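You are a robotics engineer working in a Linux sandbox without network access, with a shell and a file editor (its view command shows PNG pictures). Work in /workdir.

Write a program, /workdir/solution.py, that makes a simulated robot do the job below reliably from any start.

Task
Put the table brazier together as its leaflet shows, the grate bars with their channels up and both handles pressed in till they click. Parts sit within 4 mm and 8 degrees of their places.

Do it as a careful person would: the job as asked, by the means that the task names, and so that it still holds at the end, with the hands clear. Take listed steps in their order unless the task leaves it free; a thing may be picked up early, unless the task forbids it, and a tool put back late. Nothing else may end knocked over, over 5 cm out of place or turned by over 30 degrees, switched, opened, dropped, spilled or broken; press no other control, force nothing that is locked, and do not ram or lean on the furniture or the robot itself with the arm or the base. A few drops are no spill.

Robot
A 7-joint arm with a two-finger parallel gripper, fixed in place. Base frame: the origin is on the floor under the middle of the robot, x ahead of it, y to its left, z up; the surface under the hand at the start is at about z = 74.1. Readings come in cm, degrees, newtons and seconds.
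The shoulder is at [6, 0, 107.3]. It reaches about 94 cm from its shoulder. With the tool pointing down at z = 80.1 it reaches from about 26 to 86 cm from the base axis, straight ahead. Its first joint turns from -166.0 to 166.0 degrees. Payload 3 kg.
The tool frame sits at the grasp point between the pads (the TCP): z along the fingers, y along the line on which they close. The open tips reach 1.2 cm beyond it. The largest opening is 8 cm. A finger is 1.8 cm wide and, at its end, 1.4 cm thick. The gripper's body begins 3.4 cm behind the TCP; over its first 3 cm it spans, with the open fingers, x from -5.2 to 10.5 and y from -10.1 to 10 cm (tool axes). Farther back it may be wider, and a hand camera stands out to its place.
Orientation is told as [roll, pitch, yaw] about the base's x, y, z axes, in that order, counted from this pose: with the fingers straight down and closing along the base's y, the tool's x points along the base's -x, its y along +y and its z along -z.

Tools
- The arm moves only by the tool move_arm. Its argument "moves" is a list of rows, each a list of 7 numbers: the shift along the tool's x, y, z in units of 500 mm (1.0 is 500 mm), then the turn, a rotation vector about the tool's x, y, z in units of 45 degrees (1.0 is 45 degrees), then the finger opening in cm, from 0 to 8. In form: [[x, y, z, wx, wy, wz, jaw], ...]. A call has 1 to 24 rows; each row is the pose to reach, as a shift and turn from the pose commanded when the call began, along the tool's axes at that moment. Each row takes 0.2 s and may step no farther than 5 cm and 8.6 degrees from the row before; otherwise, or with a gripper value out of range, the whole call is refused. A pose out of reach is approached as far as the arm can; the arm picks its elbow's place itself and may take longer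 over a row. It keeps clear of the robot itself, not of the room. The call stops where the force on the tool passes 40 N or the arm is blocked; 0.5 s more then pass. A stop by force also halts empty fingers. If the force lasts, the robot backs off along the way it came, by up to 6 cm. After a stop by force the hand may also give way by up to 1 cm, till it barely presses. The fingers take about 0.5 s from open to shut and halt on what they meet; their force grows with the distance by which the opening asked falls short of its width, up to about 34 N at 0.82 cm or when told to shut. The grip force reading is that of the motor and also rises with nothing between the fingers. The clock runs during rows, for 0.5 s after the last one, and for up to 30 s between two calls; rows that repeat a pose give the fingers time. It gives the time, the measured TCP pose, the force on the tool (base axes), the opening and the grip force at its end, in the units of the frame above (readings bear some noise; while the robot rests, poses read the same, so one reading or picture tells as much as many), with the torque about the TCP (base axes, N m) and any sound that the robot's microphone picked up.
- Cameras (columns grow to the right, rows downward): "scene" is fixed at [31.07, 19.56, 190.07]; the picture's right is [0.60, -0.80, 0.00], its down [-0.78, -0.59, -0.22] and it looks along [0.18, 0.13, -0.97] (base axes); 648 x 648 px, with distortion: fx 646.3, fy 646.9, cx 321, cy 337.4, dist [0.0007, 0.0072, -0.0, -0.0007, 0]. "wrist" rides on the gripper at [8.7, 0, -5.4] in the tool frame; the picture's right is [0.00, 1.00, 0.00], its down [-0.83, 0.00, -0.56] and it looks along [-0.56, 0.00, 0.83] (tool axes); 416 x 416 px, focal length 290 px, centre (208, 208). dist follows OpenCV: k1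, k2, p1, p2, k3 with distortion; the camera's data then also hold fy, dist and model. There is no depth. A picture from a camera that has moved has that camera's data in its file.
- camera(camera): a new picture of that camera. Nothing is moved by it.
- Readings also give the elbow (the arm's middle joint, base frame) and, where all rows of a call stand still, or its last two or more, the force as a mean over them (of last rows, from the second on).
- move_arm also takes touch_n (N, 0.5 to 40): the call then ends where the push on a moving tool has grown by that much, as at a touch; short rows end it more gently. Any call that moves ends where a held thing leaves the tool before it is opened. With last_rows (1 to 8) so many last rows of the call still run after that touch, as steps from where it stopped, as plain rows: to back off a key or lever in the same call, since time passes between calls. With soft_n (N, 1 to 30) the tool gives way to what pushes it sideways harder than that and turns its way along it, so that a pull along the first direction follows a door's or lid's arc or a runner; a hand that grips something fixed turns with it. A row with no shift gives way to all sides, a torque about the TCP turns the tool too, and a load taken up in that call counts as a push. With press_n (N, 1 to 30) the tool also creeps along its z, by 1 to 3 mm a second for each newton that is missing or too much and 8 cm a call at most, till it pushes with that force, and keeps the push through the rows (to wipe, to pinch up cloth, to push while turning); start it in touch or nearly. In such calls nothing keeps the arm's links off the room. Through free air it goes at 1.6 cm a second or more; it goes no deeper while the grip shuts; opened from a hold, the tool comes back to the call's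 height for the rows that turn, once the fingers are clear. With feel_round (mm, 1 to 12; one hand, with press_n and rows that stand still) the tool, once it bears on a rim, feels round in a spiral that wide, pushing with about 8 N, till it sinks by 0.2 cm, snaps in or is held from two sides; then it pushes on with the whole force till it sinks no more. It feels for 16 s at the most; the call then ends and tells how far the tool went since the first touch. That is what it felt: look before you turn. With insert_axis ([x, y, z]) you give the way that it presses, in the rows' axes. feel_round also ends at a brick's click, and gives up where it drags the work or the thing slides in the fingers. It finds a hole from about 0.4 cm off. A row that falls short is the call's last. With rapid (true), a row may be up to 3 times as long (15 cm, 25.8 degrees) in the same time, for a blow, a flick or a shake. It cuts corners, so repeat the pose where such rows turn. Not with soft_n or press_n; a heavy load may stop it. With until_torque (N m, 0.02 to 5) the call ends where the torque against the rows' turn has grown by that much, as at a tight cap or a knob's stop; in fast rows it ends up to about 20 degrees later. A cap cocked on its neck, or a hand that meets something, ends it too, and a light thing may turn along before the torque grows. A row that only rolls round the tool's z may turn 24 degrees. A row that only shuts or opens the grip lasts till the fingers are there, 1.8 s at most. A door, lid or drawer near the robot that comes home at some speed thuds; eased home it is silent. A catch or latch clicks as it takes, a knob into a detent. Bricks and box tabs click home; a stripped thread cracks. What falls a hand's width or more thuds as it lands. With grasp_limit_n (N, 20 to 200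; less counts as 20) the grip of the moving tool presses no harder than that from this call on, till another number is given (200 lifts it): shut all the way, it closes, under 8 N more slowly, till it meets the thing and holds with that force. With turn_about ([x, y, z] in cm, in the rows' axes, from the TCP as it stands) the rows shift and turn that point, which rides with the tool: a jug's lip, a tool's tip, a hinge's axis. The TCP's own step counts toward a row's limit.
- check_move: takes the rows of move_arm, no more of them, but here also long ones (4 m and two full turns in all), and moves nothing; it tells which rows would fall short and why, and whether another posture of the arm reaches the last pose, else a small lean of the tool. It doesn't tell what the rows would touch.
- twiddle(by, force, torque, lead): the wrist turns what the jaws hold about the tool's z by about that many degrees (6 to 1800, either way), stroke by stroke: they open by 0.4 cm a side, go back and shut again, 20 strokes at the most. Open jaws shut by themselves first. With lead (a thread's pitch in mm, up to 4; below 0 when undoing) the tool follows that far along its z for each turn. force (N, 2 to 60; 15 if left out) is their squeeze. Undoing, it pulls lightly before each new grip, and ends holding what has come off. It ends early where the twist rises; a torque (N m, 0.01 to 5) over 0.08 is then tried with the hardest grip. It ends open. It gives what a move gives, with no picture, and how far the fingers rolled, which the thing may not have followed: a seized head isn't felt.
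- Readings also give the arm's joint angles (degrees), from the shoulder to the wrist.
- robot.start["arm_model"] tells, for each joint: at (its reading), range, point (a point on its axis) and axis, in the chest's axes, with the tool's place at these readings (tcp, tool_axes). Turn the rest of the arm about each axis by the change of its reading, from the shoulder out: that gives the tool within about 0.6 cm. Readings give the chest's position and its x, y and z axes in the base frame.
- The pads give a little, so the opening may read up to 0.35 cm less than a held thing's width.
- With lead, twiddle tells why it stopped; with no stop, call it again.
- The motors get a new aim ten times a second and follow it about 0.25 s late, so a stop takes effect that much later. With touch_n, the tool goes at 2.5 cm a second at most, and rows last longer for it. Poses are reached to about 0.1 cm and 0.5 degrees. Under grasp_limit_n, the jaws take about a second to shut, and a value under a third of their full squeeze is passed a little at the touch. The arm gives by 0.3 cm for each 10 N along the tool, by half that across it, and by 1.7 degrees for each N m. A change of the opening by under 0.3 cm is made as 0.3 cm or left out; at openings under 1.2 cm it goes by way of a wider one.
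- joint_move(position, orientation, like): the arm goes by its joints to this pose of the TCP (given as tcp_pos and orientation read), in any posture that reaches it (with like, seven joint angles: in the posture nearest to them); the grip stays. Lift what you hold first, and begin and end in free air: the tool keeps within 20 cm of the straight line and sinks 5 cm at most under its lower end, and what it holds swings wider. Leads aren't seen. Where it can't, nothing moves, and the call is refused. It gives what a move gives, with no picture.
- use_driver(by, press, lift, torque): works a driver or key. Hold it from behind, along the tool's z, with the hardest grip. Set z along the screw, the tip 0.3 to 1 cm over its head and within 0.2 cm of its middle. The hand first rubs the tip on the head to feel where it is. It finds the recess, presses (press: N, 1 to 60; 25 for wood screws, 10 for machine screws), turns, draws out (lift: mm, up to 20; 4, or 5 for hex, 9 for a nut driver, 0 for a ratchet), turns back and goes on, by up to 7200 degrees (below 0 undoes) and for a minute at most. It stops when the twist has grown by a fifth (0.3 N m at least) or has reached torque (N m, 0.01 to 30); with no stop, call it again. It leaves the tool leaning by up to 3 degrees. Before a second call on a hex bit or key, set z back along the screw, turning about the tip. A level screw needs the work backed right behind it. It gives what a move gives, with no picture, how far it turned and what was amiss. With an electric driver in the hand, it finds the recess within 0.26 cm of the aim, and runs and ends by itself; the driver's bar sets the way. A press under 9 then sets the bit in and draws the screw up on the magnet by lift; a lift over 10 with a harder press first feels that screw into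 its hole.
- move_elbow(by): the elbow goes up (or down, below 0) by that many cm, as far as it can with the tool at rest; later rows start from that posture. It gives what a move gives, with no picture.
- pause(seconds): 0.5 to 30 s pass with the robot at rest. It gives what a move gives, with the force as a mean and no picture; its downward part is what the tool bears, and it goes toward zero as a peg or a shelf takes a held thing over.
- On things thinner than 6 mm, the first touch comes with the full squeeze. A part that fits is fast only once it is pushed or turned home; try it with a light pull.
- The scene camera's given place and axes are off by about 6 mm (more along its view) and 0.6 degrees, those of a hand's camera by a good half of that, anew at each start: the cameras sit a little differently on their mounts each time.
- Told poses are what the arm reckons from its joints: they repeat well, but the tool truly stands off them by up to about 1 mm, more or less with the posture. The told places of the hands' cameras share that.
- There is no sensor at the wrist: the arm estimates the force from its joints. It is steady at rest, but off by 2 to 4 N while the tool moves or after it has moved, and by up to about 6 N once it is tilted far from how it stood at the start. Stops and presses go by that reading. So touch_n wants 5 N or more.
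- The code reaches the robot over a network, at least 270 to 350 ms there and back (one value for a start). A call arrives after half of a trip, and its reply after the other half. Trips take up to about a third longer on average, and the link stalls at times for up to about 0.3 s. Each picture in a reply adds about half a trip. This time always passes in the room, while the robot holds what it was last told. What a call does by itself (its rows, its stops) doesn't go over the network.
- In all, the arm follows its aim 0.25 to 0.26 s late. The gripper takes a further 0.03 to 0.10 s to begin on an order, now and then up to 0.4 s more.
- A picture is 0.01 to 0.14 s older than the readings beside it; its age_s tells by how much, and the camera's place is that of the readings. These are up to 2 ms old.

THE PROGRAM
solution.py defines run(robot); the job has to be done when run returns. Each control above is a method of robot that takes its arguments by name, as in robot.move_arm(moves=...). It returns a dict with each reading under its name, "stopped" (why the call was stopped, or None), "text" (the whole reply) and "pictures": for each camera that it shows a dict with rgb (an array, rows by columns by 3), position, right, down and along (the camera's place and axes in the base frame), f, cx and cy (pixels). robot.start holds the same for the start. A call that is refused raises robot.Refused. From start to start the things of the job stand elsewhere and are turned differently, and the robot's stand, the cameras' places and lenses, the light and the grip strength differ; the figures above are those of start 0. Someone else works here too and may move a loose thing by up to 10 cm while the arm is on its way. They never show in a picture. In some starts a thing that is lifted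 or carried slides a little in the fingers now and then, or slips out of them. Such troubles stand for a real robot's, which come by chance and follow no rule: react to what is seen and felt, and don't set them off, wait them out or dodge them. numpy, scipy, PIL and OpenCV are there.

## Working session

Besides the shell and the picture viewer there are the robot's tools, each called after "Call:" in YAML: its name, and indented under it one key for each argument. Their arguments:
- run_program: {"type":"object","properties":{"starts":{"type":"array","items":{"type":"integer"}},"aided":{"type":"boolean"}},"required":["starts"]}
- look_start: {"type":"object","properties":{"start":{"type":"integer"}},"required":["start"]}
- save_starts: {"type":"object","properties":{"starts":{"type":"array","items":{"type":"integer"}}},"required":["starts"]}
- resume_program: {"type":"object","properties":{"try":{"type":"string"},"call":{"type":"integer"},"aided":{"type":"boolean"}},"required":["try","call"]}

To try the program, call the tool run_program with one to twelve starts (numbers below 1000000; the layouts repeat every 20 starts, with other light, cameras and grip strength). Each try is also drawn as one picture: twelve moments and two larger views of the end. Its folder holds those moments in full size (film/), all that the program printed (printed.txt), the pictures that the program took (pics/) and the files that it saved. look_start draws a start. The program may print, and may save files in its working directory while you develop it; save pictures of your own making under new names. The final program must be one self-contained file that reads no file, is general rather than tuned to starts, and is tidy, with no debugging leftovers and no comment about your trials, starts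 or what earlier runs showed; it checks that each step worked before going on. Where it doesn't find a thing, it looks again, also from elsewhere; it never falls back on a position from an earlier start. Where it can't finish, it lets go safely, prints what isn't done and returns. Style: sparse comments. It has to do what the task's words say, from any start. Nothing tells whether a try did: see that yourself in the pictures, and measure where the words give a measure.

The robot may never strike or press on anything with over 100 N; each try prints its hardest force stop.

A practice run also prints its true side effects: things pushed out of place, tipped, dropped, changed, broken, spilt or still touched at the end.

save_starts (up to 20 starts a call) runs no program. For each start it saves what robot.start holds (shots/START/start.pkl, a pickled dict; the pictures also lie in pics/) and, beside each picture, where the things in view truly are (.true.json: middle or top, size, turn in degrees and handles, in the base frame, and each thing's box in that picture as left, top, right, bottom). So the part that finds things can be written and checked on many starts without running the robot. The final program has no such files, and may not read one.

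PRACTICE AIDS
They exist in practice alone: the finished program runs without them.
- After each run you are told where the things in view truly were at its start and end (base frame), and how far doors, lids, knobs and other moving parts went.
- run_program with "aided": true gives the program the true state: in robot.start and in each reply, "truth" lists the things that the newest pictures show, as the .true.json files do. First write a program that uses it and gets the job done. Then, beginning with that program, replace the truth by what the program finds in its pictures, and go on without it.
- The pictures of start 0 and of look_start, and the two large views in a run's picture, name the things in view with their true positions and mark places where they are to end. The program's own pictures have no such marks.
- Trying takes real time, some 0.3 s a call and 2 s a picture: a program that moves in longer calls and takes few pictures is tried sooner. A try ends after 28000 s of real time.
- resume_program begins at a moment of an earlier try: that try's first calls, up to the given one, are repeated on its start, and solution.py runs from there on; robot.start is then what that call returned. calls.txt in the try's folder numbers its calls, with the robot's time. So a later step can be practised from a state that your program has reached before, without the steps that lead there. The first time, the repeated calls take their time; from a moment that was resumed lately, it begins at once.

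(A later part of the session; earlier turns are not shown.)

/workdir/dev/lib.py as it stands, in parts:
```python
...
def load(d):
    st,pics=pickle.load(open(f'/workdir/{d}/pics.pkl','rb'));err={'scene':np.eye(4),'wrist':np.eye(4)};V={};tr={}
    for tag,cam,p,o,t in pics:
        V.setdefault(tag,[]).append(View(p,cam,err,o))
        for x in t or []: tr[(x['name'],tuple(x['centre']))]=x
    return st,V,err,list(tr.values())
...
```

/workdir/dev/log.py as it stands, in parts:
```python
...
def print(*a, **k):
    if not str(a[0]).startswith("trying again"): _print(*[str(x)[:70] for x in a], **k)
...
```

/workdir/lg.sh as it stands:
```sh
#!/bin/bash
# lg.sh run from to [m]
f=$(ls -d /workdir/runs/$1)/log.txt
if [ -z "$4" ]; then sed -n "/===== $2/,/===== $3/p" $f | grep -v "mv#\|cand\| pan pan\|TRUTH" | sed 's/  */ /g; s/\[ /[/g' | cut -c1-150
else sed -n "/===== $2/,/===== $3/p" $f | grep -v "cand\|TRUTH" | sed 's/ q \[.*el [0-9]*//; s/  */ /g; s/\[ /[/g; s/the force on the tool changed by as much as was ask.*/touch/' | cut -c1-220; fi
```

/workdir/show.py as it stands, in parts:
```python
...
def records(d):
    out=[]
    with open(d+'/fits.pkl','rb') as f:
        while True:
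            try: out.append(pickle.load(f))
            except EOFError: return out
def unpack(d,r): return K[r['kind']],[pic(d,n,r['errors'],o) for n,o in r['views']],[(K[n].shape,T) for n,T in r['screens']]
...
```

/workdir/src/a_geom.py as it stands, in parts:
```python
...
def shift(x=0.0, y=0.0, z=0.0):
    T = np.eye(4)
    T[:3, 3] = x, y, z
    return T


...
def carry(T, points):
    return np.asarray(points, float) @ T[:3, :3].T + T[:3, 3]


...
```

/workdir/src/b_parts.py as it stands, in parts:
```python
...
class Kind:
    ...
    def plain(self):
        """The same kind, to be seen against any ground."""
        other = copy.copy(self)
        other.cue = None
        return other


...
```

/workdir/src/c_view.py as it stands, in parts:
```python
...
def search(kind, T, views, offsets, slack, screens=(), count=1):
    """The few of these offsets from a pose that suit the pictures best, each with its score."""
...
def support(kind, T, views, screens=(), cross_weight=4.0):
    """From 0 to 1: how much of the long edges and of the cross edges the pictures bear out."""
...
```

```bash
cd /workdir && ./lg.sh 036_start87 "comb 1" "grate bar 1" m | cut -c1-200 | head -90; for s in 80 82 84 85 87 88 90 93; do echo == $s; ./lg.sh 036_start$s "comb 1" "grate bar 1" | grep "plan\|lean\|stock comb\|pull" | cut -c1-100; done
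```

```text
===== comb 1
NOTE pull comb [-4.18 -0.42 -0. ] 0.0
 mv#201 t423.0 n18 [42.4 14.28 79.88] [0. 0.2 5.8] miss [0.05 0.02 0.02 0. 0.2 -0.05] F [-0.7 -1.8 1.3] M [0.13 -0.09 -0.04] jaw 0.5 0.41 0.0 {'stops so far': 1}
 mv#202 t427.1 n16 [42.49 14.3 75.87] [0. 0.2 5.8] miss [-0.04 0.03 -0.67 0. 0.2 -0.05] F [0.5 -2.3 -2.4] M [0.18 0.03 -0.02] jaw 0.5 0.41 0.0 {'touch_n': 6} stopped in row 16: touch
 mv#203 t432.7 n24 [38.41 13.9 75.85] [0. -0.1 5.7] miss [-0.1 0.01 0.02 -0. -0.3 0.1 ] F [1.8 -2.6 12.7] M [0.2 0.04 -0.09] jaw 0.5 0.39 0.0 {'press_n': 12} {'stops so far': 1}
 mv#204 t434.7 n6 [38.28 13.89 79.42] [0. 0. 5.8] miss [0.13 0. 0.43 -0. 0.1 -0.1 ] F [0.9 -3.6 -1.6] M [0.3 0.12 -0.12] jaw 0.5 0.41 0.1 {'stops so far': 1}
NOTE survey
 mv#205 t436.4 n4 [38.34 13.79 87.55] [0. 0. 5.7] miss [0.02 -0.1 0.15 0. 0.05 0.05] F [0.4 -1.5 -2.2] M [0.09 0.04 -0.06] jaw 0.5 0.41 0.1 {'stops so far': 1}
 mv#206 t439.1 n9 [33.68 28.17 111.85] [0.2 6.1 45.5] miss [0.02 -0.02 0.1 -0.2 -0.1 0.02] F [-0.2 -4. -1.6] M [0.31 0. -0.1 ] jaw 8.0 8.01 0.0 {'stops so far': 1}
 mv#208 t443.2 n14 [44.08 10.56 111.88] [-0.1 6.3 15.7] miss [0. -0.02 0.06 0.12 0.1 -0.17] F [-0.4 -1.6 -3.4] M [0.13 0.03 -0.09] jaw 8.0 8.01 0.1 {'stops so far': 1}
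 mv#210 t447.3 n14 [44.18 -9.86 111.95] [0.1 6.3 -14.4] miss [0.09 -0. 0. -0.09 0.1 -0.07] F [0.1 -0.1 -1.7] M [0. 0.16 -0.12] jaw 8.0 8.01 0.0 {'stops so far': 1}
 #211 pan pan moved [0.02 -0.01 -0. 0. 0. 0.03] support 0.56 err [0.02 -0.09 -0.05] tilt 0.0 0
 mv#212 t452.5 n12 [51.29 -18.54 94.84] [-0.1 26.2 6.4] miss [0.04 -0.07 0.02 0.07 0. 0.05] F [-1.5 -1.5 -1.1] M [0.06 0.1 -0.05] jaw 8.0 8.01 0.0 {'stops so far': 1}
 mv#214 t454.8 n5 [59.7 -15.57 94.66] [-0.1 14.1 6.3] miss [-0.06 -0.07 -0.04 0.06 -0.1 0.16] F [-0.9 -3.4 -0.3] M [0.24 -0.01 -0.05] jaw 8.0 8.01 0.1 {'stops so far': 1}
NOTE unwind
 mv#217 t458.8 n4 [59.66 -15.49 95.67] [-0.1 14.1 6.4] miss [-0.01 0.05 0.03 0.05 -0.05 -0.02] F [-0.5 -2.1 -1.4] M [0.1 0.04 -0.11] jaw 8.0 8.01 0.1 {'stops so far': 1}
 mv#218 t461.0 n7 [48.23 -12.3 99.68] [-0.1 0. -16.2] miss [0.02 -0.05 0.02 0.1 0. 0.03] F [1.5 -1.6 -1.3] M [0.2 0.17 -0.05] jaw 8.0 8.01 0.0 {'stops so far': 1}
 mv#220 t469.4 n12 [41.22 12.55 94.73] [-0.4 22.1 6.7] miss [0.01 -0.05 0.17 0.49 -0.1 -0.22] F [-1.8 -4.6 -0.8] M [0.34 -0.02 -0.21] jaw 8.0 8.01 0.1 {'stops so far': 1}
 mv#222 t472.8 n10 [52.82 44.16 94.58] [-0.1 14.4 6.7] miss [0.03 0.06 0.07 0.16 0.2 -0.23] F [-1.6 -2.9 -0.5] M [0.21 -0.08 -0.13] jaw 8.0 8.01 0.1 {'stops so far': 1}
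 mv#224 t474.9 n4 [44.1 45.11 94.73] [-0.1 26.2 6.3] miss [-0.03 -0.02 0.12 0.03 0. 0.14] F [-0.7 -3.3 0.7] M [0.41 -0.09 -0.26] jaw 8.0 8.01 0.0 {'stops so far': 1}
 mv#226 t478.9 n14 [48.47 40.34 94.62] [0. 14.3 96.7] miss [0.04 -0. 0.03 0.06 0.1 -0.23] F [2.1 -2.8 -1.4] M [0.3 0.28 -0.08] jaw 8.0 8.01 0.1 {'stops so far': 1}
 mv#228 t482.2 n9 [41.38 13.12 94.85] [0. 23.8 96.5] miss [-0.03 0.1 0.02 0.02 -0.4 -0.04] F [0.2 -2.8 -1.8] M [0.18 0.12 -0.04] jaw 8.0 8.01 0.1 {'stops so far': 1}
 mv#230 t485.5 n10 [55.09 -19.25 94.69] [0.1 14.2 96.4] miss [0.02 0.12 -0.05 -0.11 -0. 0.06] F [0.4 -2.6 -1. ] M [0.25 0.22 -0.04] jaw 8.0 8.01 0.2 {'stops so far': 1}
stock handle 0.72 [22.02 -8.83 0.9 ] 0.21
stock comb 0.72 [-1.62 -21.84 0.84] 0.75
stock handle 0.68 [22.01 2.69 0.86] 0.16
stock grate bar 0.68 [-34.65 12.72 1.81] 3.18
stock comb 0.67 [-1.49 -18.04 0.83] 0.67
stock grate bar 0.63 [-34.76 -11.35 2.31] 0.57
stock grate bar 0.63 [-34.8 -14.75 2.27] 0.57
stock grate bar 0.62 [-34.77 -7.95 2.18] 0.38
stock grate bar 0.61 [-34.69 5.68 2.1 ] 0.96
stock grate bar 0.61 [-34.68 9.08 2.08] 0.75
stock grate bar 0.59 [-34.75 -4.54 2.12] 0.19
stock grate bar 0.59 [-34.72 2.25 2.1 ] 0.17
stock grate bar 0.58 [-34.76 -1.11 2.04] 0.63
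plan 0.61 [0. 0.] [-1.5 0.25 -0. ]
 lean 0.11 wrist 27.88 25.89 1.7 [0.92 2.6 ]
 mv#232 t509.6 n13 [43.98 7.69 85.98] [0. 0.1 94.6] miss [-0.07 0.02 0.03 0. 0.1 -0.11] F [0.1 0.1 -0.2] M [-0.09 0.06 -0.02] jaw 8.0 8.01 0.1 {'stops so far': 1}
 #233 refit comb moved [0. 0.04 0.03 1.32 0.07 -0.06] support 0.65 err [0. 0.07 -0.1 ] tilt 0.58 0
 lean 0.04 wrist 27.76 25.89 1.7 [0.93 2.59]
 mv#234 t512.1 n5 [36.67 12.26 81.22] [-0.1 0.2 94.5] miss [-0.06 -0.03 0.03 0.1 0.24 -0.07] F [1.1 -2.6 -0.1] M [0.24 0. -0.03] jaw 4.0 4.0 0.1 {'stops so far': 1}
 #235 refit comb moved [-0.02 -0. 0.03 0.22 0.2 0.1 ] support 0.64 err [-0.01 0.07 -0.07] tilt 0.81 0
 lean 0.16 wrist 27.73 25.91 1.7 [0.93 2.58]
 mv#236 t514.4 n4 [36.69 12.14 79.7 ] [0. 0.1 94.1] miss [0.05 -0.02 0.08 -0. -0.06 0.44] F [0. -1.2 -1. ] M [0.11 0.01 -0.01] jaw 1.7 1.7 0.1 {'stops so far': 1}
 mv#237 t516.5 n6 [36.69 12.15 77.33] [0. 0.2 94.5] miss [0.04 -0.02 0.05 -0. 0.04 0.04] F [0.3 -1.2 -0.5] M [0.11 0.06 0.02] jaw 1.7 1.7 0.0 {'touch_n': 7} {'stops so far': 1}
 mv#238 t517.9 n2 [36.69 12.15 77.34] [-0.1 0.2 94.5] miss [0.02 -0.01 0.01 0.1 0.02 0.02] F [0.1 -1.4 0.1] M [-0.09 0.05 -0.09] jaw 0.0 0.49 23.3 {'stops so far': 1}
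 mv#239 t519.9 n6 [36.61 12.17 80.42] [0. 0.3 94.5] miss [-0.02 0.07 -0.07 -0.05 0.11 0.01] F [0.5 -1.9 -5.2] M [0.07 0.09 -0.08] jaw 0.0 0.48 22.7 {'stops so far': 1}
put [0. 0. 0.6 0. -0. 180. ] [0.35 4.95] 53.31 38.62
 mv#240 t523.5 n13 [66.85 13.97 88.3 ] [-0.9 0.1 96.7] miss [0.02 -0.03 0.03 0.01 0.06 -0.08] F [-0.6 -2.4 -4. ] M [0.1 -0.09 -0.14] jaw 0.0 0.48 23.2 {'stops so far': 1}
 #241 hold comb moved [-0.1 0. -0.93 -0. 0.14 -0.02] support 0.77 err [-0.11 0.02 -0.02] tilt 0.89 1
 #241 pan pan moved [0.01 -0.01 0. -0. 0. 0. ] support 0.48 err [0.03 -0.1 -0.05] tilt 0.0 0
 mv#242 t526.1 n4 [66.8 14.07 88.65] [0.1 -0.1 96.6] miss [-0. -0. 0.01 -0.09 -0. 0.05] F [0.3 -0.4 -5.1] M [0. 0.01 -0.13] jaw 0.0 0.48 22.9 {'stops so far': 1}
 mv#243 t527.1 n1 [66.78 14.09 88.24] [0.1 -0.1 96.7] miss [-0.03 0.01 0.02 -0.1 -0. -0.05] F [-0.2 -1.1 -3.3] M [0.04 -0.04 -0.11] jaw 0.0 0.48 22.7 {'stops so far': 1}
 mv#244 t529.9 n10 [66.84 14.11 85.88] [0.1 -0.1 96.7] miss [-0.04 -0.05 -0.02 -0.1 -0. -0.05] F [1.9 -2.8 -3. ] M [0.15 0.22 -0.05] jaw 0.0 0.48 22.9 {'touch_n': 6} {'stops so far': 1}
seated -0.18 [1.9 -2.8 -3. ]
 mv#245 t530.9 n1 [66.83 14.1 85.88] [0.1 -0.1 96.7] miss [0.01 0.01 0.03 0. 0. 0. ] F [1.8 -2.9 -3.1] M [0.16 0.21 -0.05] jaw 0.0 0.48 23.1 {'stops so far': 1}
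 mv#246 t532.3 n2 [66.84 14.1 85.95] [0.1 -0.1 96.7] miss [0.01 -0. -0.06 0. 0. 0. ] F [2.1 -3.3 -1.7] M [0.28 0.22 -0.07] jaw 0.9 0.97 0.0 {'stops so far': 1}
 mv#247 t534.5 n7 [66.83 14.12 88.84] [0.1 -0.1 96.7] miss [-0.02 0.01 -0.02 -0. 0. -0. ] F [0.9 -2.8 -3.7] M [0.23 0.14 -0.09] jaw 0.9 0.97 0.1 {'stops so far': 1}
 mv#248 t536.2 n4 [70.91 8.96 91.76] [0.2 -0.1 96.8] miss [-0. 0.01 0. -0.2 -0.1 -0.1 ] F [-0.8 -1. -1.7] M [-0.01 0.03 -0.13] jaw 8.0 7.97 0.0 {'stops so far': 1}
 mv#250 t538.2 n4 [63.96 8.08 91.75] [-0.2 0. 96.8] miss [0.06 0.02 0.01 0.2 -0. -0.1 ] F [0.9 -2.5 -1.9] M [0.25 0.13 -0.07] jaw 8.0 7.97 0.1 {'stops so far': 1}
 #251 pan pan moved [-0. 0.01 0. -0. -0. -0. ] support 0.53 err [0.03 -0.1 -0.05] tilt 0.0 0
 #251 refit comb moved [-0.03 -0.01 0.03 -0.37 -0.09 0.03] support 0.8 err [0.06 0.02 -0.04] tilt 0.38 0
placed comb True [-0.03 -0.01 0.03 -0.37 -0.09 0.03]
===== comb 2
plan 15.84 [0. 0.] [-1.5 0.25 -0. ]
 lean 20.0 wrist 21.97 25.28 2.33 [0.97 0.95]
 mv#252 t549.7 n11 [44.89 7.37 85.9 ] [0. -0.4 94.3] miss [-0.04 -0.03 0.1 0. -0.4 0.21] F [0.6 -1.8 -0.2] M [0.08 0.18 -0.04] jaw 8.0 7.97 0.1 {'stops so far': 1}
 #253 refit comb moved [-0.03 -0.03 0.04 -1.23 -0.02 -0.05] support 0.66 err [-0.03 -0.07 -0.1 ] tilt 0.57 0
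 lean 20.0 wrist 21.84 25.28 2.37 [1. 0.96]
 mv#254 t553.1 n5 [39.04 12.4 80.88] [-20.2 -0.1 94.5] miss [0.02 0.04 0.11 0.2 -0.06 -0.02] F [1.3 -3.4 -1.1] M [0.32 0.03 0.13] jaw 4.0 3.98 0.0 {'stops so far': 1}
 #255 refit comb moved [0.02 0.04 0.04 0.75 -0.06 0.04] support 0.62 err [-0.01 -0.05 -0.06] tilt 0.18 0
 lean 20.0 wrist 21.89 25.27 2.34 [1.05 0.98]
 mv#256 t555.6 n4 [39.56 12.45 79.65] [-20.1 0. 94.5] miss [-0.01 -0. -0.02 0.1 -0. 0. ] F [-0.7 -2.6 -0.1] M [0.2 -0.03 0.08] jaw 2.34 2.36 0.1 {'stops so far': 1}
 mv#257 t557.8 n7 [40.42 12.53 77.31] [-20.1 0. 94.5] miss [-0.02 -0.02 0.07 0.1 -0. 0. ] F [0.4 -1.8 -3.1] M [0.06 -0.1 0.06] jaw 2.34 2.36 0.0 {'touch_n': 7} {'stops so far': 1}
 mv#258 t559.2 n2 [40.4 12.54 77.32] [-19.5 0. 94.5] miss [-0.02 0.01 0.02 -0.55 -0. 0. ] F [1.1 -1.1 -2.4] M [0.09 0.32 0.03] jaw 0.0 0.83 23.0 {'stops so far': 1}
 mv#259 t560.7 n5 [40.99 12.4 78.44] [-19.6 0.2 94.6] miss [0.17 0.1 1.97 -0.17 0.15 -0.16] F [0.3 -3.1 -1.2] M [0.26 0.39 0.13] jaw 0.0 0.59 22.6 stopped in row 4: the force on the tool passed its li
MISHAP the hand met something on its way
===== comb 2
put [-0. -0. 0.6 -0. 0. 0. ] [0.6 0.62] 49.66 -145.21
 mv#260 t562.7 n5 [40.95 12.49 87.53] [-20.3 0.2 94.4] miss [-0.09 0. -0.1 0.7 0.07 0.19] F [0.8 -1.8 -4.9] M [0.08 -0.08 0.01] jaw 0.0 0.49 23.1 {'stops so far': '2, the hardest at 64 N'}
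 mv#261 t568.4 n24 [54.5 15.52 88.41] [-19. 0.3 -80.5] miss [-0.02 -0.14 -0.08 -0.32 0.22 -0.27] F [-2.9 -1.6 -3.7] M [0.12 -0.13 -0.13] jaw 0.0 0.49 22.7 {'stops so far': '2, the hardest at 64 N'}
 mv#262 t569.4 n1 [54.8 15.61 88.29] [-19.3 0. -83.4] miss [0. -0. 0.02 -0.02 0.01 0.02] F [-1.5 -1.7 -4.1] M [0.04 -0.07 -0.13] jaw 0.0 0.49 23.3 {'stops so far': '2, the hardest at 64 N'}
 #263 hold comb moved [0.27 -0. 0.07 0. -0.43 0.01] support 0.76 err [0.06 -0.01 -0.05] tilt 19.32 19
 #263 pan pan moved [0. 0.03 0. -0. -0. 0.01] support 0.43 err [0.03 -0.07 -0.05] tilt 0.0 0
 mv#264 t572.2 n5 [54.7 15.84 87.79] [0.2 0.5 -83.5] miss [-0. -0.04 -0.13 -0.21 0.08 0.13] F [0.8 -2.3 -4.4] M [0.22 0.08 -0.11] jaw 0.0 0.49 23.3 {'stops so far': '2, the hardest at 64 N'}
 mv#265 t573.2 n1 [54.72 15.86 87.26] [0.1 0.5 -83.5] miss [0.01 -0.02 0. -0.11 0.08 0.13] F [-0.1 -1.8 -2.8] M [0.12 0.06 -0.1 ] jaw 0.0 0.49 22.8 {'stops so far': '2, the hardest at 64 N'}
 mv#266 t576.0 n10 [54.76 15.82 84.88] [0.1 0.5 -83.5] miss [-0.03 0.01 -0.02 -0.11 0.08 0.13] F [1.7 -1.6 -3. ] M [0.2 0.16 -0.02] jaw 0.0 0.49 23.1 {'touch_n': 6} {'stops so far': '2, the hardest at
seated -0.18 [1.7 -1.6 -3. ]
 mv#267 t577.0 n1 [54.75 15.82 84.89] [0.1 0.5 -83.5] miss [0. -0.01 0.02 -0. 0. 0. ] F [1.7 -1.9 -3.4] M [0.23 0.17 -0.02] jaw 0.0 0.49 22.5 {'stops so far': '2, the hardest at 64 N'}
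== 80
plan 9.71 [0. 0.] [-4.5 0.25 -0. ]
 lean 8.0 wrist 57.85 35.47 1.94 [0.48 0.38]
 lean 8.0 wrist 57.93 35.44 1.94 [0.5 0.4]
 lean 8.0 wrist 58.08 35.47 1.96 [0.46 0.39]
plan 3.36 [0. 0.] [4.5 0.29 6. ]
plan 3.36 [0. 0.] [4.5 0.29 6. ]
 lean 3.6 wrist 43.06 62.69 1.7 [0.52 5.05]
NOTE pull comb [-3.25 -2.66 -0. ] 0.0
stock comb 0.72 [0.14 -18.89 0.93] 0.49
plan 9.64 [0. 0.] [-4.5 0.25 -0. ]
 lean 8.0 wrist 52.26 34.79 1.95 [1.57 0.45]
 lean 8.0 wrist 52.25 34.77 1.94 [1.56 0.47]
 lean 8.0 wrist 52.2 34.8 1.95 [1.53 0.45]
== 82
plan 2.12 [0. 0.] [-1.5 0.25 -0. ]
 lean 4.0 wrist 28.92 34.51 1.7 [1.03 0.62]
 lean 4.0 wrist 28.93 34.54 1.7 [1.02 0.61]
 lean 0.12 wrist 29.69 35.71 1.7 [0.84 0.31]
NOTE pull comb [-4.19 -0.31 -0. ] 0.0
stock comb 0.64 [0.54 -19.63 0.86] 0.69
plan 2.81 [0. 0.] [-1.5 0.25 -0. ]
 lean 0.09 wrist 29.7 35.64 1.7 [1.83 0.35]
 lean 4.0 wrist 28.96 34.48 1.7 [1.67 0.65]
 lean 0.02 wrist 29.79 35.63 1.7 [1.86 0.35]
== 84
plan 0.6 [0. 0.] [-1.5 0.25 -0. ]
 lean 0.02 wrist 29.67 32.67 1.7 [0.9 2.59]
 lean 0.03 wrist 29.51 32.68 1.7 [0.91 2.58]
 lean 0.25 wrist 29.47 32.69 1.7 [0.93 2.56]
NOTE pull comb [-4.13 -0.73 -0. ] 0.0
stock comb 0.6 [-5.58 -21.92 0.81] 1.27
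plan 0.6 [0. 0.] [-1.5 0.25 -0. ]
 lean 0.02 wrist 32.22 32.8 1.7 [1.78 2.44]
 lean 0.01 wrist 32.17 32.81 1.7 [1.8 2.43]
 lean 0.06 wrist 32.25 32.79 1.7 [1.84 2.43]
== 85
plan 3.93 [0. 0.] [1.5 0.25 -0. ]
 lean 4.0 wrist 38.44 32.7 1.7 [1. 0.32]
 lean 8.0 wrist 38.0 31.66 1.98 [0.97 0.59]
 lean 8.0 wrist 38.17 31.64 1.97 [1. 0.61]
NOTE pull comb [-4.19 -0.14 -0. ] 0.0
stock comb 0.64 [-0.21 -19.22 0.84] 0.86
plan 5.99 [0. 0.] [1.5 0.25 -0. ]
 lean 4.0 wrist 39.34 32.65 1.8 [1.65 0.35]
 lean 4.0 wrist 39.35 32.64 1.86 [1.66 0.35]
 lean 4.0 wrist 39.37 32.64 1.82 [1.7 0.33]
== 87
NOTE pull comb [-4.18 -0.42 -0. ] 0.0
stock comb 0.72 [-1.62 -21.84 0.84] 0.75
stock comb 0.67 [-1.49 -18.04 0.83] 0.67
plan 0.61 [0. 0.] [-1.5 0.25 -0. ]
 lean 0.11 wrist 27.88 25.89 1.7 [0.92 2.6 ]
 lean 0.04 wrist 27.76 25.89 1.7 [0.93 2.59]
 lean 0.16 wrist 27.73 25.91 1.7 [0.93 2.58]
plan 15.84 [0. 0.] [-1.5 0.25 -0. ]
 lean 20.0 wrist 21.97 25.28 2.33 [0.97 0.95]
 lean 20.0 wrist 21.84 25.28 2.37 [1. 0.96]
 lean 20.0 wrist 21.89 25.27 2.34 [1.05 0.98]
== 88
plan 0.61 [0. 0.] [-1.5 0.25 -0. ]
 lean 0.08 wrist 25.84 36.74 1.7 [0.88 0.92]
 lean 0.07 wrist 25.83 36.72 1.7 [0.91 0.95]
 lean 0.15 wrist 25.99 36.76 1.7 [0.83 0.92]
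NOTE pull comb [-4.18 -0.43 -0. ] 0.0
stock comb 0.71 [2.2 -20.51 0.96] 0.32
plan 0.6 [0. 0.] [-1.5 0.25 -0. ]
 lean 0.04 wrist 25.56 36.46 1.7 [1.93 1.27]
 lean 0.07 wrist 25.52 36.46 1.7 [1.88 1.31]
 lean 0.05 wrist 25.62 36.49 1.7 [1.83 1.28]
== 90
NOTE pull comb [-4.17 0.53 -0. ] 0.0
stock comb 0.67 [-0.72 -21.75 0.89] 0.84
stock comb 0.66 [-0.86 -17.94 0.88] 0.78
plan 0.61 [0. 0.] [-1.5 0.25 -0. ]
 lean 0.09 wrist 39.04 29.2 1.7 [0.92 2.39]
 lean 0.03 wrist 39.0 29.19 1.7 [0.93 2.39]
 lean 0.11 wrist 38.9 29.2 1.7 [0.93 2.38]
plan 16.04 [0. 0.] [-1.5 0.7 -0. ]
 lean 16.0 wrist 37.77 28.69 2.2 [1.62 0.55]
 lean 16.0 wrist 37.74 28.68 2.25 [1.61 0.56]
 lean 16.0 wrist 37.79 28.67 2.22 [1.62 0.56]
== 93
NOTE pull comb [-4.2 0.11 -0. ] 0.0
stock comb 0.76 [0.49 -21.65 0.92] 0.1
stock comb 0.74 [0.51 -17.84 0.92] 0.39
plan 0.6 [0. 0.] [-1.5 0.25 -0. ]
 lean 0.04 wrist 40.95 29.73 1.7 [0.91 2.39]
 lean 0.05 wrist 40.97 29.72 1.7 [0.91 2.41]
 lean 0.38 wrist 40.82 29.74 1.7 [0.92 2.38]
plan 16.14 [0. 0.] [-1.5 0.7 -0. ]
 lean 16.0 wrist 40.14 28.96 2.21 [1.66 0.6 ]
 lean 16.0 wrist 40.28 28.97 2.24 [1.65 0.59]
 lean 16.0 wrist 40.23 28.97 2.22 [1.69 0.62]
```

```bash
cd /workdir && ls runs/036_start87 | head; ls runs/036_start87/film | head -20
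```

```text
calls.txt
film
film.png
fits.pkl
log.txt
pics
printed.txt
reviews.pkl
solution.py
states.pkl
00_0s.png
01_39s.png
02_90s.png
03_138s.png
04_196s.png
05_255s.png
06_363s.png
07_453s.png
08_633s.png
09_872s.png
10_968s.png
11_1094s.png
```

```bash
cd /workdir && ./lg.sh 036_start80 "comb 1" "comb 2" m | sed 's/ M \[[^]]*\]//' | cut -c1-190 | sed -n 12,62p
```

```text
 mv#175 t353.7 n2 [46.15 21.1 77.46] [-8. -0.3 129.5] miss [0.02 0.03 -0.01 -0.05 -0.07 -0.12] F [0.4 0.6 -0.3] jaw 0.0 0.5 42.9 
 mv#176 t355.5 n5 [46.17 21.12 80.45] [-8. -0.1 129.6] miss [0.01 -0.01 0.01 -0.03 0.15 -0.19] F [-0.7 0.2 -2.2] jaw 0.0 0.5 42.8 
 #177 hold comb moved [-0.04 -0. 0.02 0.01 0.38 -0.02] support 0.61 err [-2.96 -0. -0.01] tilt 7.96 8
put [-0. -0. 0.6 0. -0. -180. ] [0.34 4.94] 63.09 51.81
 mv#178 t359.7 n13 [64.56 41.67 88.42] [-0.4 -0.3 131.8] miss [0. -0.01 0.04 0.39 0.19 0.3 ] F [2. 0.3 -2.4] jaw 0.0 0.5 42.7 
 #179 hold comb moved [0.09 0. -0.04 0. -0.08 -0. ] support 0.64 err [-2.96 0.02 -0.06] tilt 0.37 1
 #179 pan pan moved [-0.01 -0.01 0. -0. 0. 0.05] support 0.57 err [-0.01 -0.09 -0.04] tilt 0.0 0
 mv#180 t362.3 n4 [64.58 41.62 87.93] [0. -0.6 132.3] miss [-0.02 0. -0.03 -0. -0.19 -0.15] F [0. 0.5 -2.5] jaw 0.0 0.5 43.1 
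 mv#181 t363.3 n1 [64.61 41.64 87.47] [0. -0.6 132.3] miss [-0.01 -0.03 0.03 -0. -0.19 -0.15] F [-0.8 0. -2.2] jaw 0.0 0.5 43.3 
 mv#182 t365.7 n10 [64.63 41.57 86.28] [0.1 -0.4 132.3] miss [0.05 -0. -1.18 -0.1 0.01 -0.15] F [0.4 -0.3 -3.3] jaw 0.0 0.5 42.8 {'touch_n': 6} stopped in row 8: touch
seated 0.98 [0.4 -0.3 -3.3]
 mv#183 t367.6 n5 [64.58 41.6 88.49] [0.1 -0.3 132.4] miss [-0. 0.02 0.01 -0.1 0.11 -0.25] F [1.7 0.9 -5.3] jaw 0.0 0.5 42.9 
 #184 hold comb moved [0.05 -0. 0.07 0.01 -0.98 0.01] support 0.66 err [-2.91 0.01 0.05] tilt 0.9 0
 #184 pan pan moved [-0.01 0.02 0. -0. 0. 0.07] support 0.61 err [-0.02 -0.07 -0.04] tilt 0.0 0
 mv#185 t370.2 n4 [64.61 41.69 87.92] [0.1 0.4 131.9] miss [-0.03 -0.04 -0.01 -0.11 -0.18 0.31] F [0. -0.4 -1.6] jaw 0.0 0.5 42.8 
 mv#186 t371.2 n1 [64.54 41.65 87.48] [0.1 0.8 131.9] miss [-0.05 0.04 0.03 -0.11 0.22 0.31] F [1.9 0.4 -3.2] jaw 0.0 0.5 42.8 
 mv#187 t373.5 n10 [64.63 41.67 86.46] [0. 0. 132.] miss [0.01 -0.04 -1.35 -0.01 -0.58 0.21] F [-0.5 0.3 -2. ] jaw 0.0 0.5 42.5 {'touch_n': 6} stopped in row 7: touch
seated 1.15 [-0.5 0.3 -2. ]
 mv#188 t377.2 n3 [64.55 41.6 84.99] [-0.2 -2.7 131.8] miss [-0. 0.11 1.47 0.2 -2.7 0.2 ] F [-0. -1.1 1.7] jaw 0.0 0.5 42.5 {'press_n': 8, 'feel_round': 2, 'insert_axis': [1.224646799147353e
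seated -0.32 [-0.01 -1.13 1.68] wriggled
 mv#189 t378.2 n1 [64.56 41.61 85.01] [-0.3 -2.6 131.8] miss [-0. -0.01 0.01 0.1 0.1 -0. ] F [0.4 -0.2 -2.2] jaw 0.0 0.5 42.7 
 mv#190 t379.7 n2 [64.56 41.61 85.02] [-0.3 -2.6 131.7] miss [-0. -0.01 -0. 0.05 0.05 0.1 ] F [0.7 0.2 -0.6] jaw 0.9 1.0 0.1 
 mv#191 t381.9 n7 [64.55 41.66 88. ] [-0.3 -2.6 131.7] miss [-0.05 -0.03 -0.08 0.03 0.03 0.05] F [0.5 0.6 -0.2] jaw 0.9 1.0 0.1 
 mv#192 t383.6 n4 [68.78 42.11 91.86] [0.1 -0.5 131.7] miss [0.05 0.03 0.01 -0.1 -0.5 0.02] F [1.2 -1.9 -0.4] jaw 8.0 8.0 0.1 
 mv#194 t385.7 n4 [63.62 37.48 91.88] [0. 0.2 131.7] miss [0.07 -0.04 -0.01 -0. 0.2 0.02] F [0.7 0.6 1.5] jaw 8.0 8.0 0.2 
 #195 pan pan moved [0.02 0.01 0. 0. -0. -0.05] support 0.57 err [-0. -0.05 -0.04] tilt 0.0 0
 #195 refit comb moved [0.79 0.19 0.16 -0.5 1.23 1.55] support 0.35 err [3.76 0.01 0.17] tilt 1.33 10
placed comb False [0.79 0.19 0.16 -0.5 1.23 1.55]
MISHAP a comb does not sit right
 mv#196 t392.6 n22 [60.67 38.96 93.77] [0.1 4.1 -27.1] miss [0.01 -0.02 0.04 -0.11 -0.1 0.14] F [0.1 0.3 1.5] jaw 8.0 8.0 0.1 
 mv#198 t396.0 n10 [60.48 35.46 93.73] [0. 2.2 33. ] miss [-0.04 0.02 -0.05 -0. 0. 0.04] F [1.1 0.5 0.3] jaw 8.0 8.0 0.1 
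 mv#200 t399.0 n8 [60.27 37.35 93.71] [0.1 32.1 63. ] miss [0.03 0.06 0.02 -0.12 -0.1 0.04] F [1.9 -0.1 -0.3] jaw 8.0 8.0 0.3 
 mv#202 t401.9 n8 [63.84 34.21 93.75] [0. 4.3 93.3] miss [-0.01 -0.05 0.05 0.02 0.1 -0.26] F [-0.1 1.3 -1.3] jaw 8.0 8.0 0.1 
 mv#204 t405.4 n11 [65.53 36.66 94.01] [0. 9.2 158.2] miss [0.02 0.05 0.03 0.03 0. -0.16] F [0.8 -0.4 -1. ] jaw 8.0 8.0 0.1 
NOTE review
 #205 pan pan moved [0.02 -0.01 0. -0. -0. -0.05] support 0.55 err [0.02 -0.07 -0.04] tilt 0.0 0
 recheck firebrick 0.9 0.99 False firebrick 4
 recheck firebrick 0.88 0.3 False firebrick 2
 recheck firebrick 0.9 0.79 False firebrick 3
 recheck gutter 0.88 0.68 False gutter
 recheck handle 0.78 0.21 False None
 recheck comb 0.43 1.84 True None
NOTE sign comb 0.7
 mv#206 t427.0 n24 [58.62 46.1 93.82] [0. 4.5 -18.5] miss [-0.03 0.02 -0.01 -0.02 0.22 0.26] F [0.1 1. -0.4] jaw 8.0 8.0 0.1 
 mv#207 t428.0 n1 [58.52 46.22 93.83] [0.2 4.2 -20.6] miss [-0.04 -0. -0.03 -0.17 0. -0.35] F [0.2 0.1 -0.2] jaw 8.0 8.0 0.1 
 mv#209 t431.3 n10 [58.62 42.74 93.72] [-0.2 2.4 38.9] miss [-0.03 0.04 -0.04 0.19 0.2 0.15] F [-0.5 -1.4 -1.1] jaw 8.0 8.0 0.2 
 mv#211 t434.2 n8 [55.97 42.61 93.7 ] [-0.4 32.3 69. ] miss [0.04 0.03 0.04 0.37 0.1 0.04] F [1. 0.1 -1.4] jaw 8.0 8.0 0.0 
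 mv#213 t437.1 n8 [62.07 41.85 93.84] [-0.1 4. 98.9] miss [-0.03 -0.01 -0.04 0.09 -0.2 0.15] F [0. 0. -0.9] jaw 8.0 8.0 0.0 
 mv#215 t440.7 n11 [63.5 44.51 93.98] [0. 9. 164.2] miss [-0.03 -0.01 0.05 0.02 -0.2 -0.15] F [-0.4 -0.4 -0.9] jaw 8.0 8.0 0.1 
 #216 stray comb moved [-0. 0. 0. -0. -0. -0.] support 1.05 err [0.01 -0.05 -0.03] tilt 9.62 10
NOTE found 1.05 [-3. 8. 10.] 10 
```

View /workdir/runs/036_start87/film/08_633s.png

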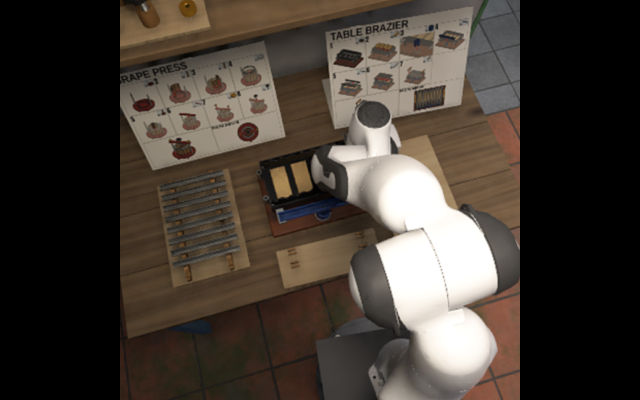

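```bash
cd /workdir && grep "comb" runs/036_start80/log.txt | head -20 | cut -c1-170; for d in runs/0[23]*; do grep -H "refit comb\|hold comb" $d/log.txt | python3 -c "
import sys,re
for l in sys.stdin:
    m=re.search(r'err \[(.*?)\]',l)
    if m and 1<abs(float(m.group(1).split()[0]))<7: print(l[:170].strip())
"; done | head -20; python3 -c "
import json,glob
for f in glob.glob('/workdir/shots/0/pics/*scene*.true.json'):
    print([t for t in json.load(open(f)) if 'comb' in t['name']])
"
```

```text
   cand comb 0.8 0.38 -0.7 [ -0.2 -10.5  -0.7] 12
   cand comb 0.75 0.38 -0.69 [  1.2 -10.5  -0.7] 12
   cand comb 0.75 0.57 0.57 [  3. -19.  -0.] 1
   cand comb 0.7 0.38 -0.72 [ -2.2 -10.4  -0.8] 12
   cand comb 0.68 0.72 0.7 [  0.1 -15.    0. ] 1
   cand comb 0.63 0.35 -0.76 [  3.7 -10.4  -0.8] 12
stock comb 0.7 [  0.14 -15.02   0.94] 1.24
stock comb 0.57 [  2.96 -18.95   0.88] 0.81
===== comb 1
 #170 refit comb moved [ 0.05  0.03  0.01  0.09 -0.07  0.08] support 0.58 err [-2.97  0.08 -0.08] tilt 0.72 0
 #172 refit comb moved [ 0.02  0.01 -0.01  0.49 -0.2   0.02] support 0.56 err [-2.95  0.08 -0.08] tilt 0.3 0
 #177 hold comb moved [-0.04 -0.    0.02  0.01  0.38 -0.02] support 0.61 err [-2.96 -0.   -0.01] tilt 7.96 8
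 #179 hold comb moved [ 0.09  0.   -0.04  0.   -0.08 -0.  ] support 0.64 err [-2.96  0.02 -0.06] tilt 0.37 1
 #184 hold comb moved [ 0.05 -0.    0.07  0.01 -0.98  0.01] support 0.66 err [-2.91  0.01  0.05] tilt 0.9 0
 #195 refit comb moved [ 0.79  0.19  0.16 -0.5   1.23  1.55] support 0.35 err [3.76 0.01 0.17] tilt 1.33 10
placed comb False [ 0.79  0.19  0.16 -0.5   1.23  1.55]
MISHAP a comb does not sit right
  recheck comb 0.43 1.84 True None
NOTE sign comb 0.7
 #216 stray comb moved [-0.  0.  0. -0. -0. -0.] support 1.05 err [ 0.01 -0.05 -0.03] tilt 9.62 10
runs/036_start80/log.txt: #170 refit comb moved [ 0.05  0.03  0.01  0.09 -0.07  0.08] support 0.58 err [-2.97  0.08 -0.08] tilt 0.72 0
runs/036_start80/log.txt: #172 refit comb moved [ 0.02  0.01 -0.01  0.49 -0.2   0.02] support 0.56 err [-2.95  0.08 -0.08] tilt 0.3 0
runs/036_start80/log.txt: #177 hold comb moved [-0.04 -0.    0.02  0.01  0.38 -0.02] support 0.61 err [-2.96 -0.   -0.01] tilt 7.96 8
runs/036_start80/log.txt: #179 hold comb moved [ 0.09  0.   -0.04  0.   -0.08 -0.  ] support 0.64 err [-2.96  0.02 -0.06] tilt 0.37 1
runs/036_start80/log.txt: #184 hold comb moved [ 0.05 -0.    0.07  0.01 -0.98  0.01] support 0.66 err [-2.91  0.01  0.05] tilt 0.9 0
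runs/036_start80/log.txt: #195 refit comb moved [ 0.79  0.19  0.16 -0.5   1.23  1.55] support 0.35 err [3.76 0.01 0.17] tilt 1.33 10grep: runs/030_start12/log.txt: No such file or directory
grep: runs/031_start12/log.txt: No such file or directory
Traceback (most recent call last):
  File "<string>", line 4, in <module>
    print([t for t in json.load(open(f)) if 'comb' in t['name']])
                                                      ~^^^^^^^^
TypeError: string indices must be integers, not 'str'
```

```bash
cd /workdir && cat show.py; ls runs/036_start80/pics | head -40; grep -l "take_stock" t*.py
```

```text
exec(open('/workdir/dev/lib.py').read())
from PIL import Image
K={k.name:k for k in (PAN,*KIT,*STANDS.values())}
def pic(d,n,err,opening=8):
    calls=[int(l.split()[0]) for l in open(d+'/calls.txt') if l.rstrip().endswith('camera')]
    fs=sorted(glob.glob(f'{d}/pics/*.png'),key=lambda f:int(f.split('/')[-1].split('_')[0]))
    f=fs[calls.index(n)-len(calls)];j=json.load(open(f[:-3]+'json'));j['rgb']=np.array(Image.open(f).convert('RGB'));return View(j,f[:-4].split('_')[-1],err,opening)
def records(d):
    out=[]
    with open(d+'/fits.pkl','rb') as f:
        while True:
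            try: out.append(pickle.load(f))
            except EOFError: return out
def unpack(d,r): return K[r['kind']],[pic(d,n,r['errors'],o) for n,o in r['views']],[(K[n].shape,T) for n,T in r['screens']]
if __name__=='__main__':
    ims=[]
    for a in sys.argv[1:]:
        if '_' in a: d=glob.glob('/workdir/runs/'+a)[0];R=records(d);continue
        a=str(max(int(l.split()[0]) for l in open(d+'/calls.txt') if l.rstrip().endswith('camera') and int(l.split()[0])<=int(a)));rs=[r for r in R if r['n']==int(a)]
        if not rs: ims.append(overlay(pic(d,int(a),R[0]['errors']),[],416,text=a));continue
        k,vs,sc=unpack(d,rs[-1])
        ims.append(overlay(vs[-1],[(K[r['kind']].shape,r['pose'],(0,255,0) if r['tag']!='pan' else (255,0,255)) for r in rs],416,text=a))
    sheet(ims,n=min(3,len(ims)))
000_scene.json
000_scene.png
000_wrist.json
000_wrist.png
002_wrist.json
002_wrist.png
005_wrist.json
005_wrist.png
007_wrist.json
007_wrist.png
010_wrist.json
010_wrist.png
012_wrist.json
012_wrist.png
015_wrist.json
015_wrist.png
017_wrist.json
017_wrist.png
020_wrist.json
020_wrist.png
022_wrist.json
022_wrist.png
025_wrist.json
025_wrist.png
027_wrist.json
027_wrist.png
030_wrist.json
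030_wrist.png
032_wrist.json
032_wrist.png
035_wrist.json
035_wrist.png
037_wrist.json
037_wrist.png
040_wrist.json
040_wrist.png
044_wrist.json
044_wrist.png
046_wrist.json
046_wrist.png
t25.py
t26.py
t27.py
```

```bash
cd /workdir && cat t27.py | head -40; cat dev/lib.py | head -40; cat > t44.py <<'E'
exec(open('/workdir/show.py').read().split("if __name__")[0])
rows={}
for d in sorted(glob.glob('/workdir/runs/036*')+glob.glob('/workdir/runs/02[5-9]*')):
    try: R=records(d)
    except Exception: continue
    for r in R:
        if r['kind']!='comb' or r['tag'] not in('refit','hold') or not r['truth']: continue
        try: k,vs,sc=unpack(d,r)
        except Exception as e: continue
        T=r['pose'];c=carry(T,[0,0,1.72]);e=(T[:3,:3].T@(c-r['truth']['centre']))
        if abs(e[1])>1: continue
        T=T@shift(-3*round(e[0]/3))
        kind=k if r['tag']=='refit' and T[2,3]<78 else k.plain()
        s=[support(kind,T@shift(x),vs,sc) for x in(0,3,-3)]
        rows.setdefault((r['tag'],len(vs),T[2,3]<78),[]).append(s[0]-max(s[1:]))
for k,v in rows.items(): print(k,len(v),np.percentile(v,[0,10,50,100]).round(3))
E
export OMP_NUM_THREADS=1 OPENBLAS_NUM_THREADS=1; time python3 t44.py
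```

```text
exec(open('dev/lib.py').read())
cal=pickle.load(open('dev/cal.pkl','rb'));ims=[]
L=[]
def log(*a): L.append(a)
for d in sorted(cal)[slice(*map(int,sys.argv[1:]))]:
    st,V,err,tr=load(d);T,e=cal[d];err.update(e);L.clear();t0=time.time()
    j=Job.__new__(Job);b=j.bench=Bench(T,find_leaflets(V['over'],T));vs=V['over']+V['survey']
    j.take_stock(KIT,vs);line=''
    for k in KIT:
        acc=[a[2] for a in L if a[0]=='stock' and a[1]==k.name];rej=[a[4] for a in L if 'cand' in a[0] and a[1]==k.name and a[4] not in acc]
        line+=' %s %d %.2f/%.2f(%d)'%(k.name[-5:],len(acc),min(acc),max(rej+[0]),len(rej))
    print(d[14:],line,'%.0f'%(time.time()-t0))
import glob,pickle,json,sys,time
for f in sorted(glob.glob('/workdir/src/*.py')): exec(compile(open(f).read(),f,'exec'))
np.set_printoptions(precision=2,suppress=True,linewidth=200)
def truth(s):
    seen={}
    for c in('scene','wrist'):
        for t in json.load(open(f'/workdir/shots/{s}/pics/000_{c}.true.json'))['things']: seen[(t['name'],tuple(t['centre']))]=t
    return list(seen.values())
def overlay(v,items,S=832,bx=None,screens=(),g=.7,text=''):
    x0,y0,w=bx or (0,0,v.size[0]);k=S/w
    im=cv2.resize((255*(v.rgb[y0:y0+w,x0:x0+w]/255.)**g).astype(np.uint8),(S,S),interpolation=cv2.INTER_CUBIC)
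    for it in items:
        e=Edges(v,it[0],it[1],[s for s in screens if s[1] is not it[1]])
        if len(e):
            for p in e.trace(it[1])[1]: cv2.circle(im,tuple(int(x) for x in ((p+.5-[x0,y0])*k-.5)*16),14,it[2] if len(it)>2 else (0,255,0),-1,cv2.LINE_AA,4)
    cv2.putText(im,text,(4,16),0,.55,(255,255,0),2)
    return im
def sheet(ims,out='/workdir/v/a.png',n=3):
    ims=list(ims)+[0*ims[0]]*(-len(ims)%n)
    cv2.imwrite(out,np.vstack([np.hstack(ims[i:i+n]) for i in range(0,len(ims),n)])[...,::-1])
def log(*a): print(*[round(float(x), 2) if isinstance(x, (float, np.floating)) else x for x in a])
def load(d):
    st,pics=pickle.load(open(f'/workdir/{d}/pics.pkl','rb'));err={'scene':np.eye(4),'wrist':np.eye(4)};V={};tr={}
    for tag,cam,p,o,t in pics:
        V.setdefault(tag,[]).append(View(p,cam,err,o))
        for x in t or []: tr[(x['name'],tuple(x['centre']))]=x
    return st,V,err,list(tr.values())
def states(run,name='states'):
    fh=open(glob.glob('/workdir/runs/'+run)[0]+'/%s.pkl'%name,'rb');S=[]
    while True:
        try: S.append(pickle.load(fh))
        except EOFError: return S
PL=PLACES
def bench_of(st):
    K={k.name:k for k in (*KIT,*STANDS.values())};b=Bench(st['frame'],st['leaflets']);b.pan.pose=st['pan']
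    b.homes=[T for n,T in st.get('homes',()) if n=='firebrick']
    b.stands=[Part(K[n],T) for n,T in st['rails']]
    for n,T,place,*more in st['parts']:
        b.parts.append(Part(K[n],T,*more));b.parts[-1].place=next((p for p in PL if p.name==place),None)
    return b
('refit', 1, np.True_) 38 [0.01 0.07 0.07 0.11]
('refit', 2, np.True_) 38 [0.01 0.04 0.05 0.1 ]
('hold', 1, np.False_) 39 [-0.01 -0.01 -0.    0.1 ]
('refit', 2, np.False_) 33 [0.   0.03 0.04 0.06]
('hold', 1, np.True_) 10 [-0.01 -0.    0.    0.19]
real	0m7.026s
user	0m5.841s
sys	0m0.246s
```

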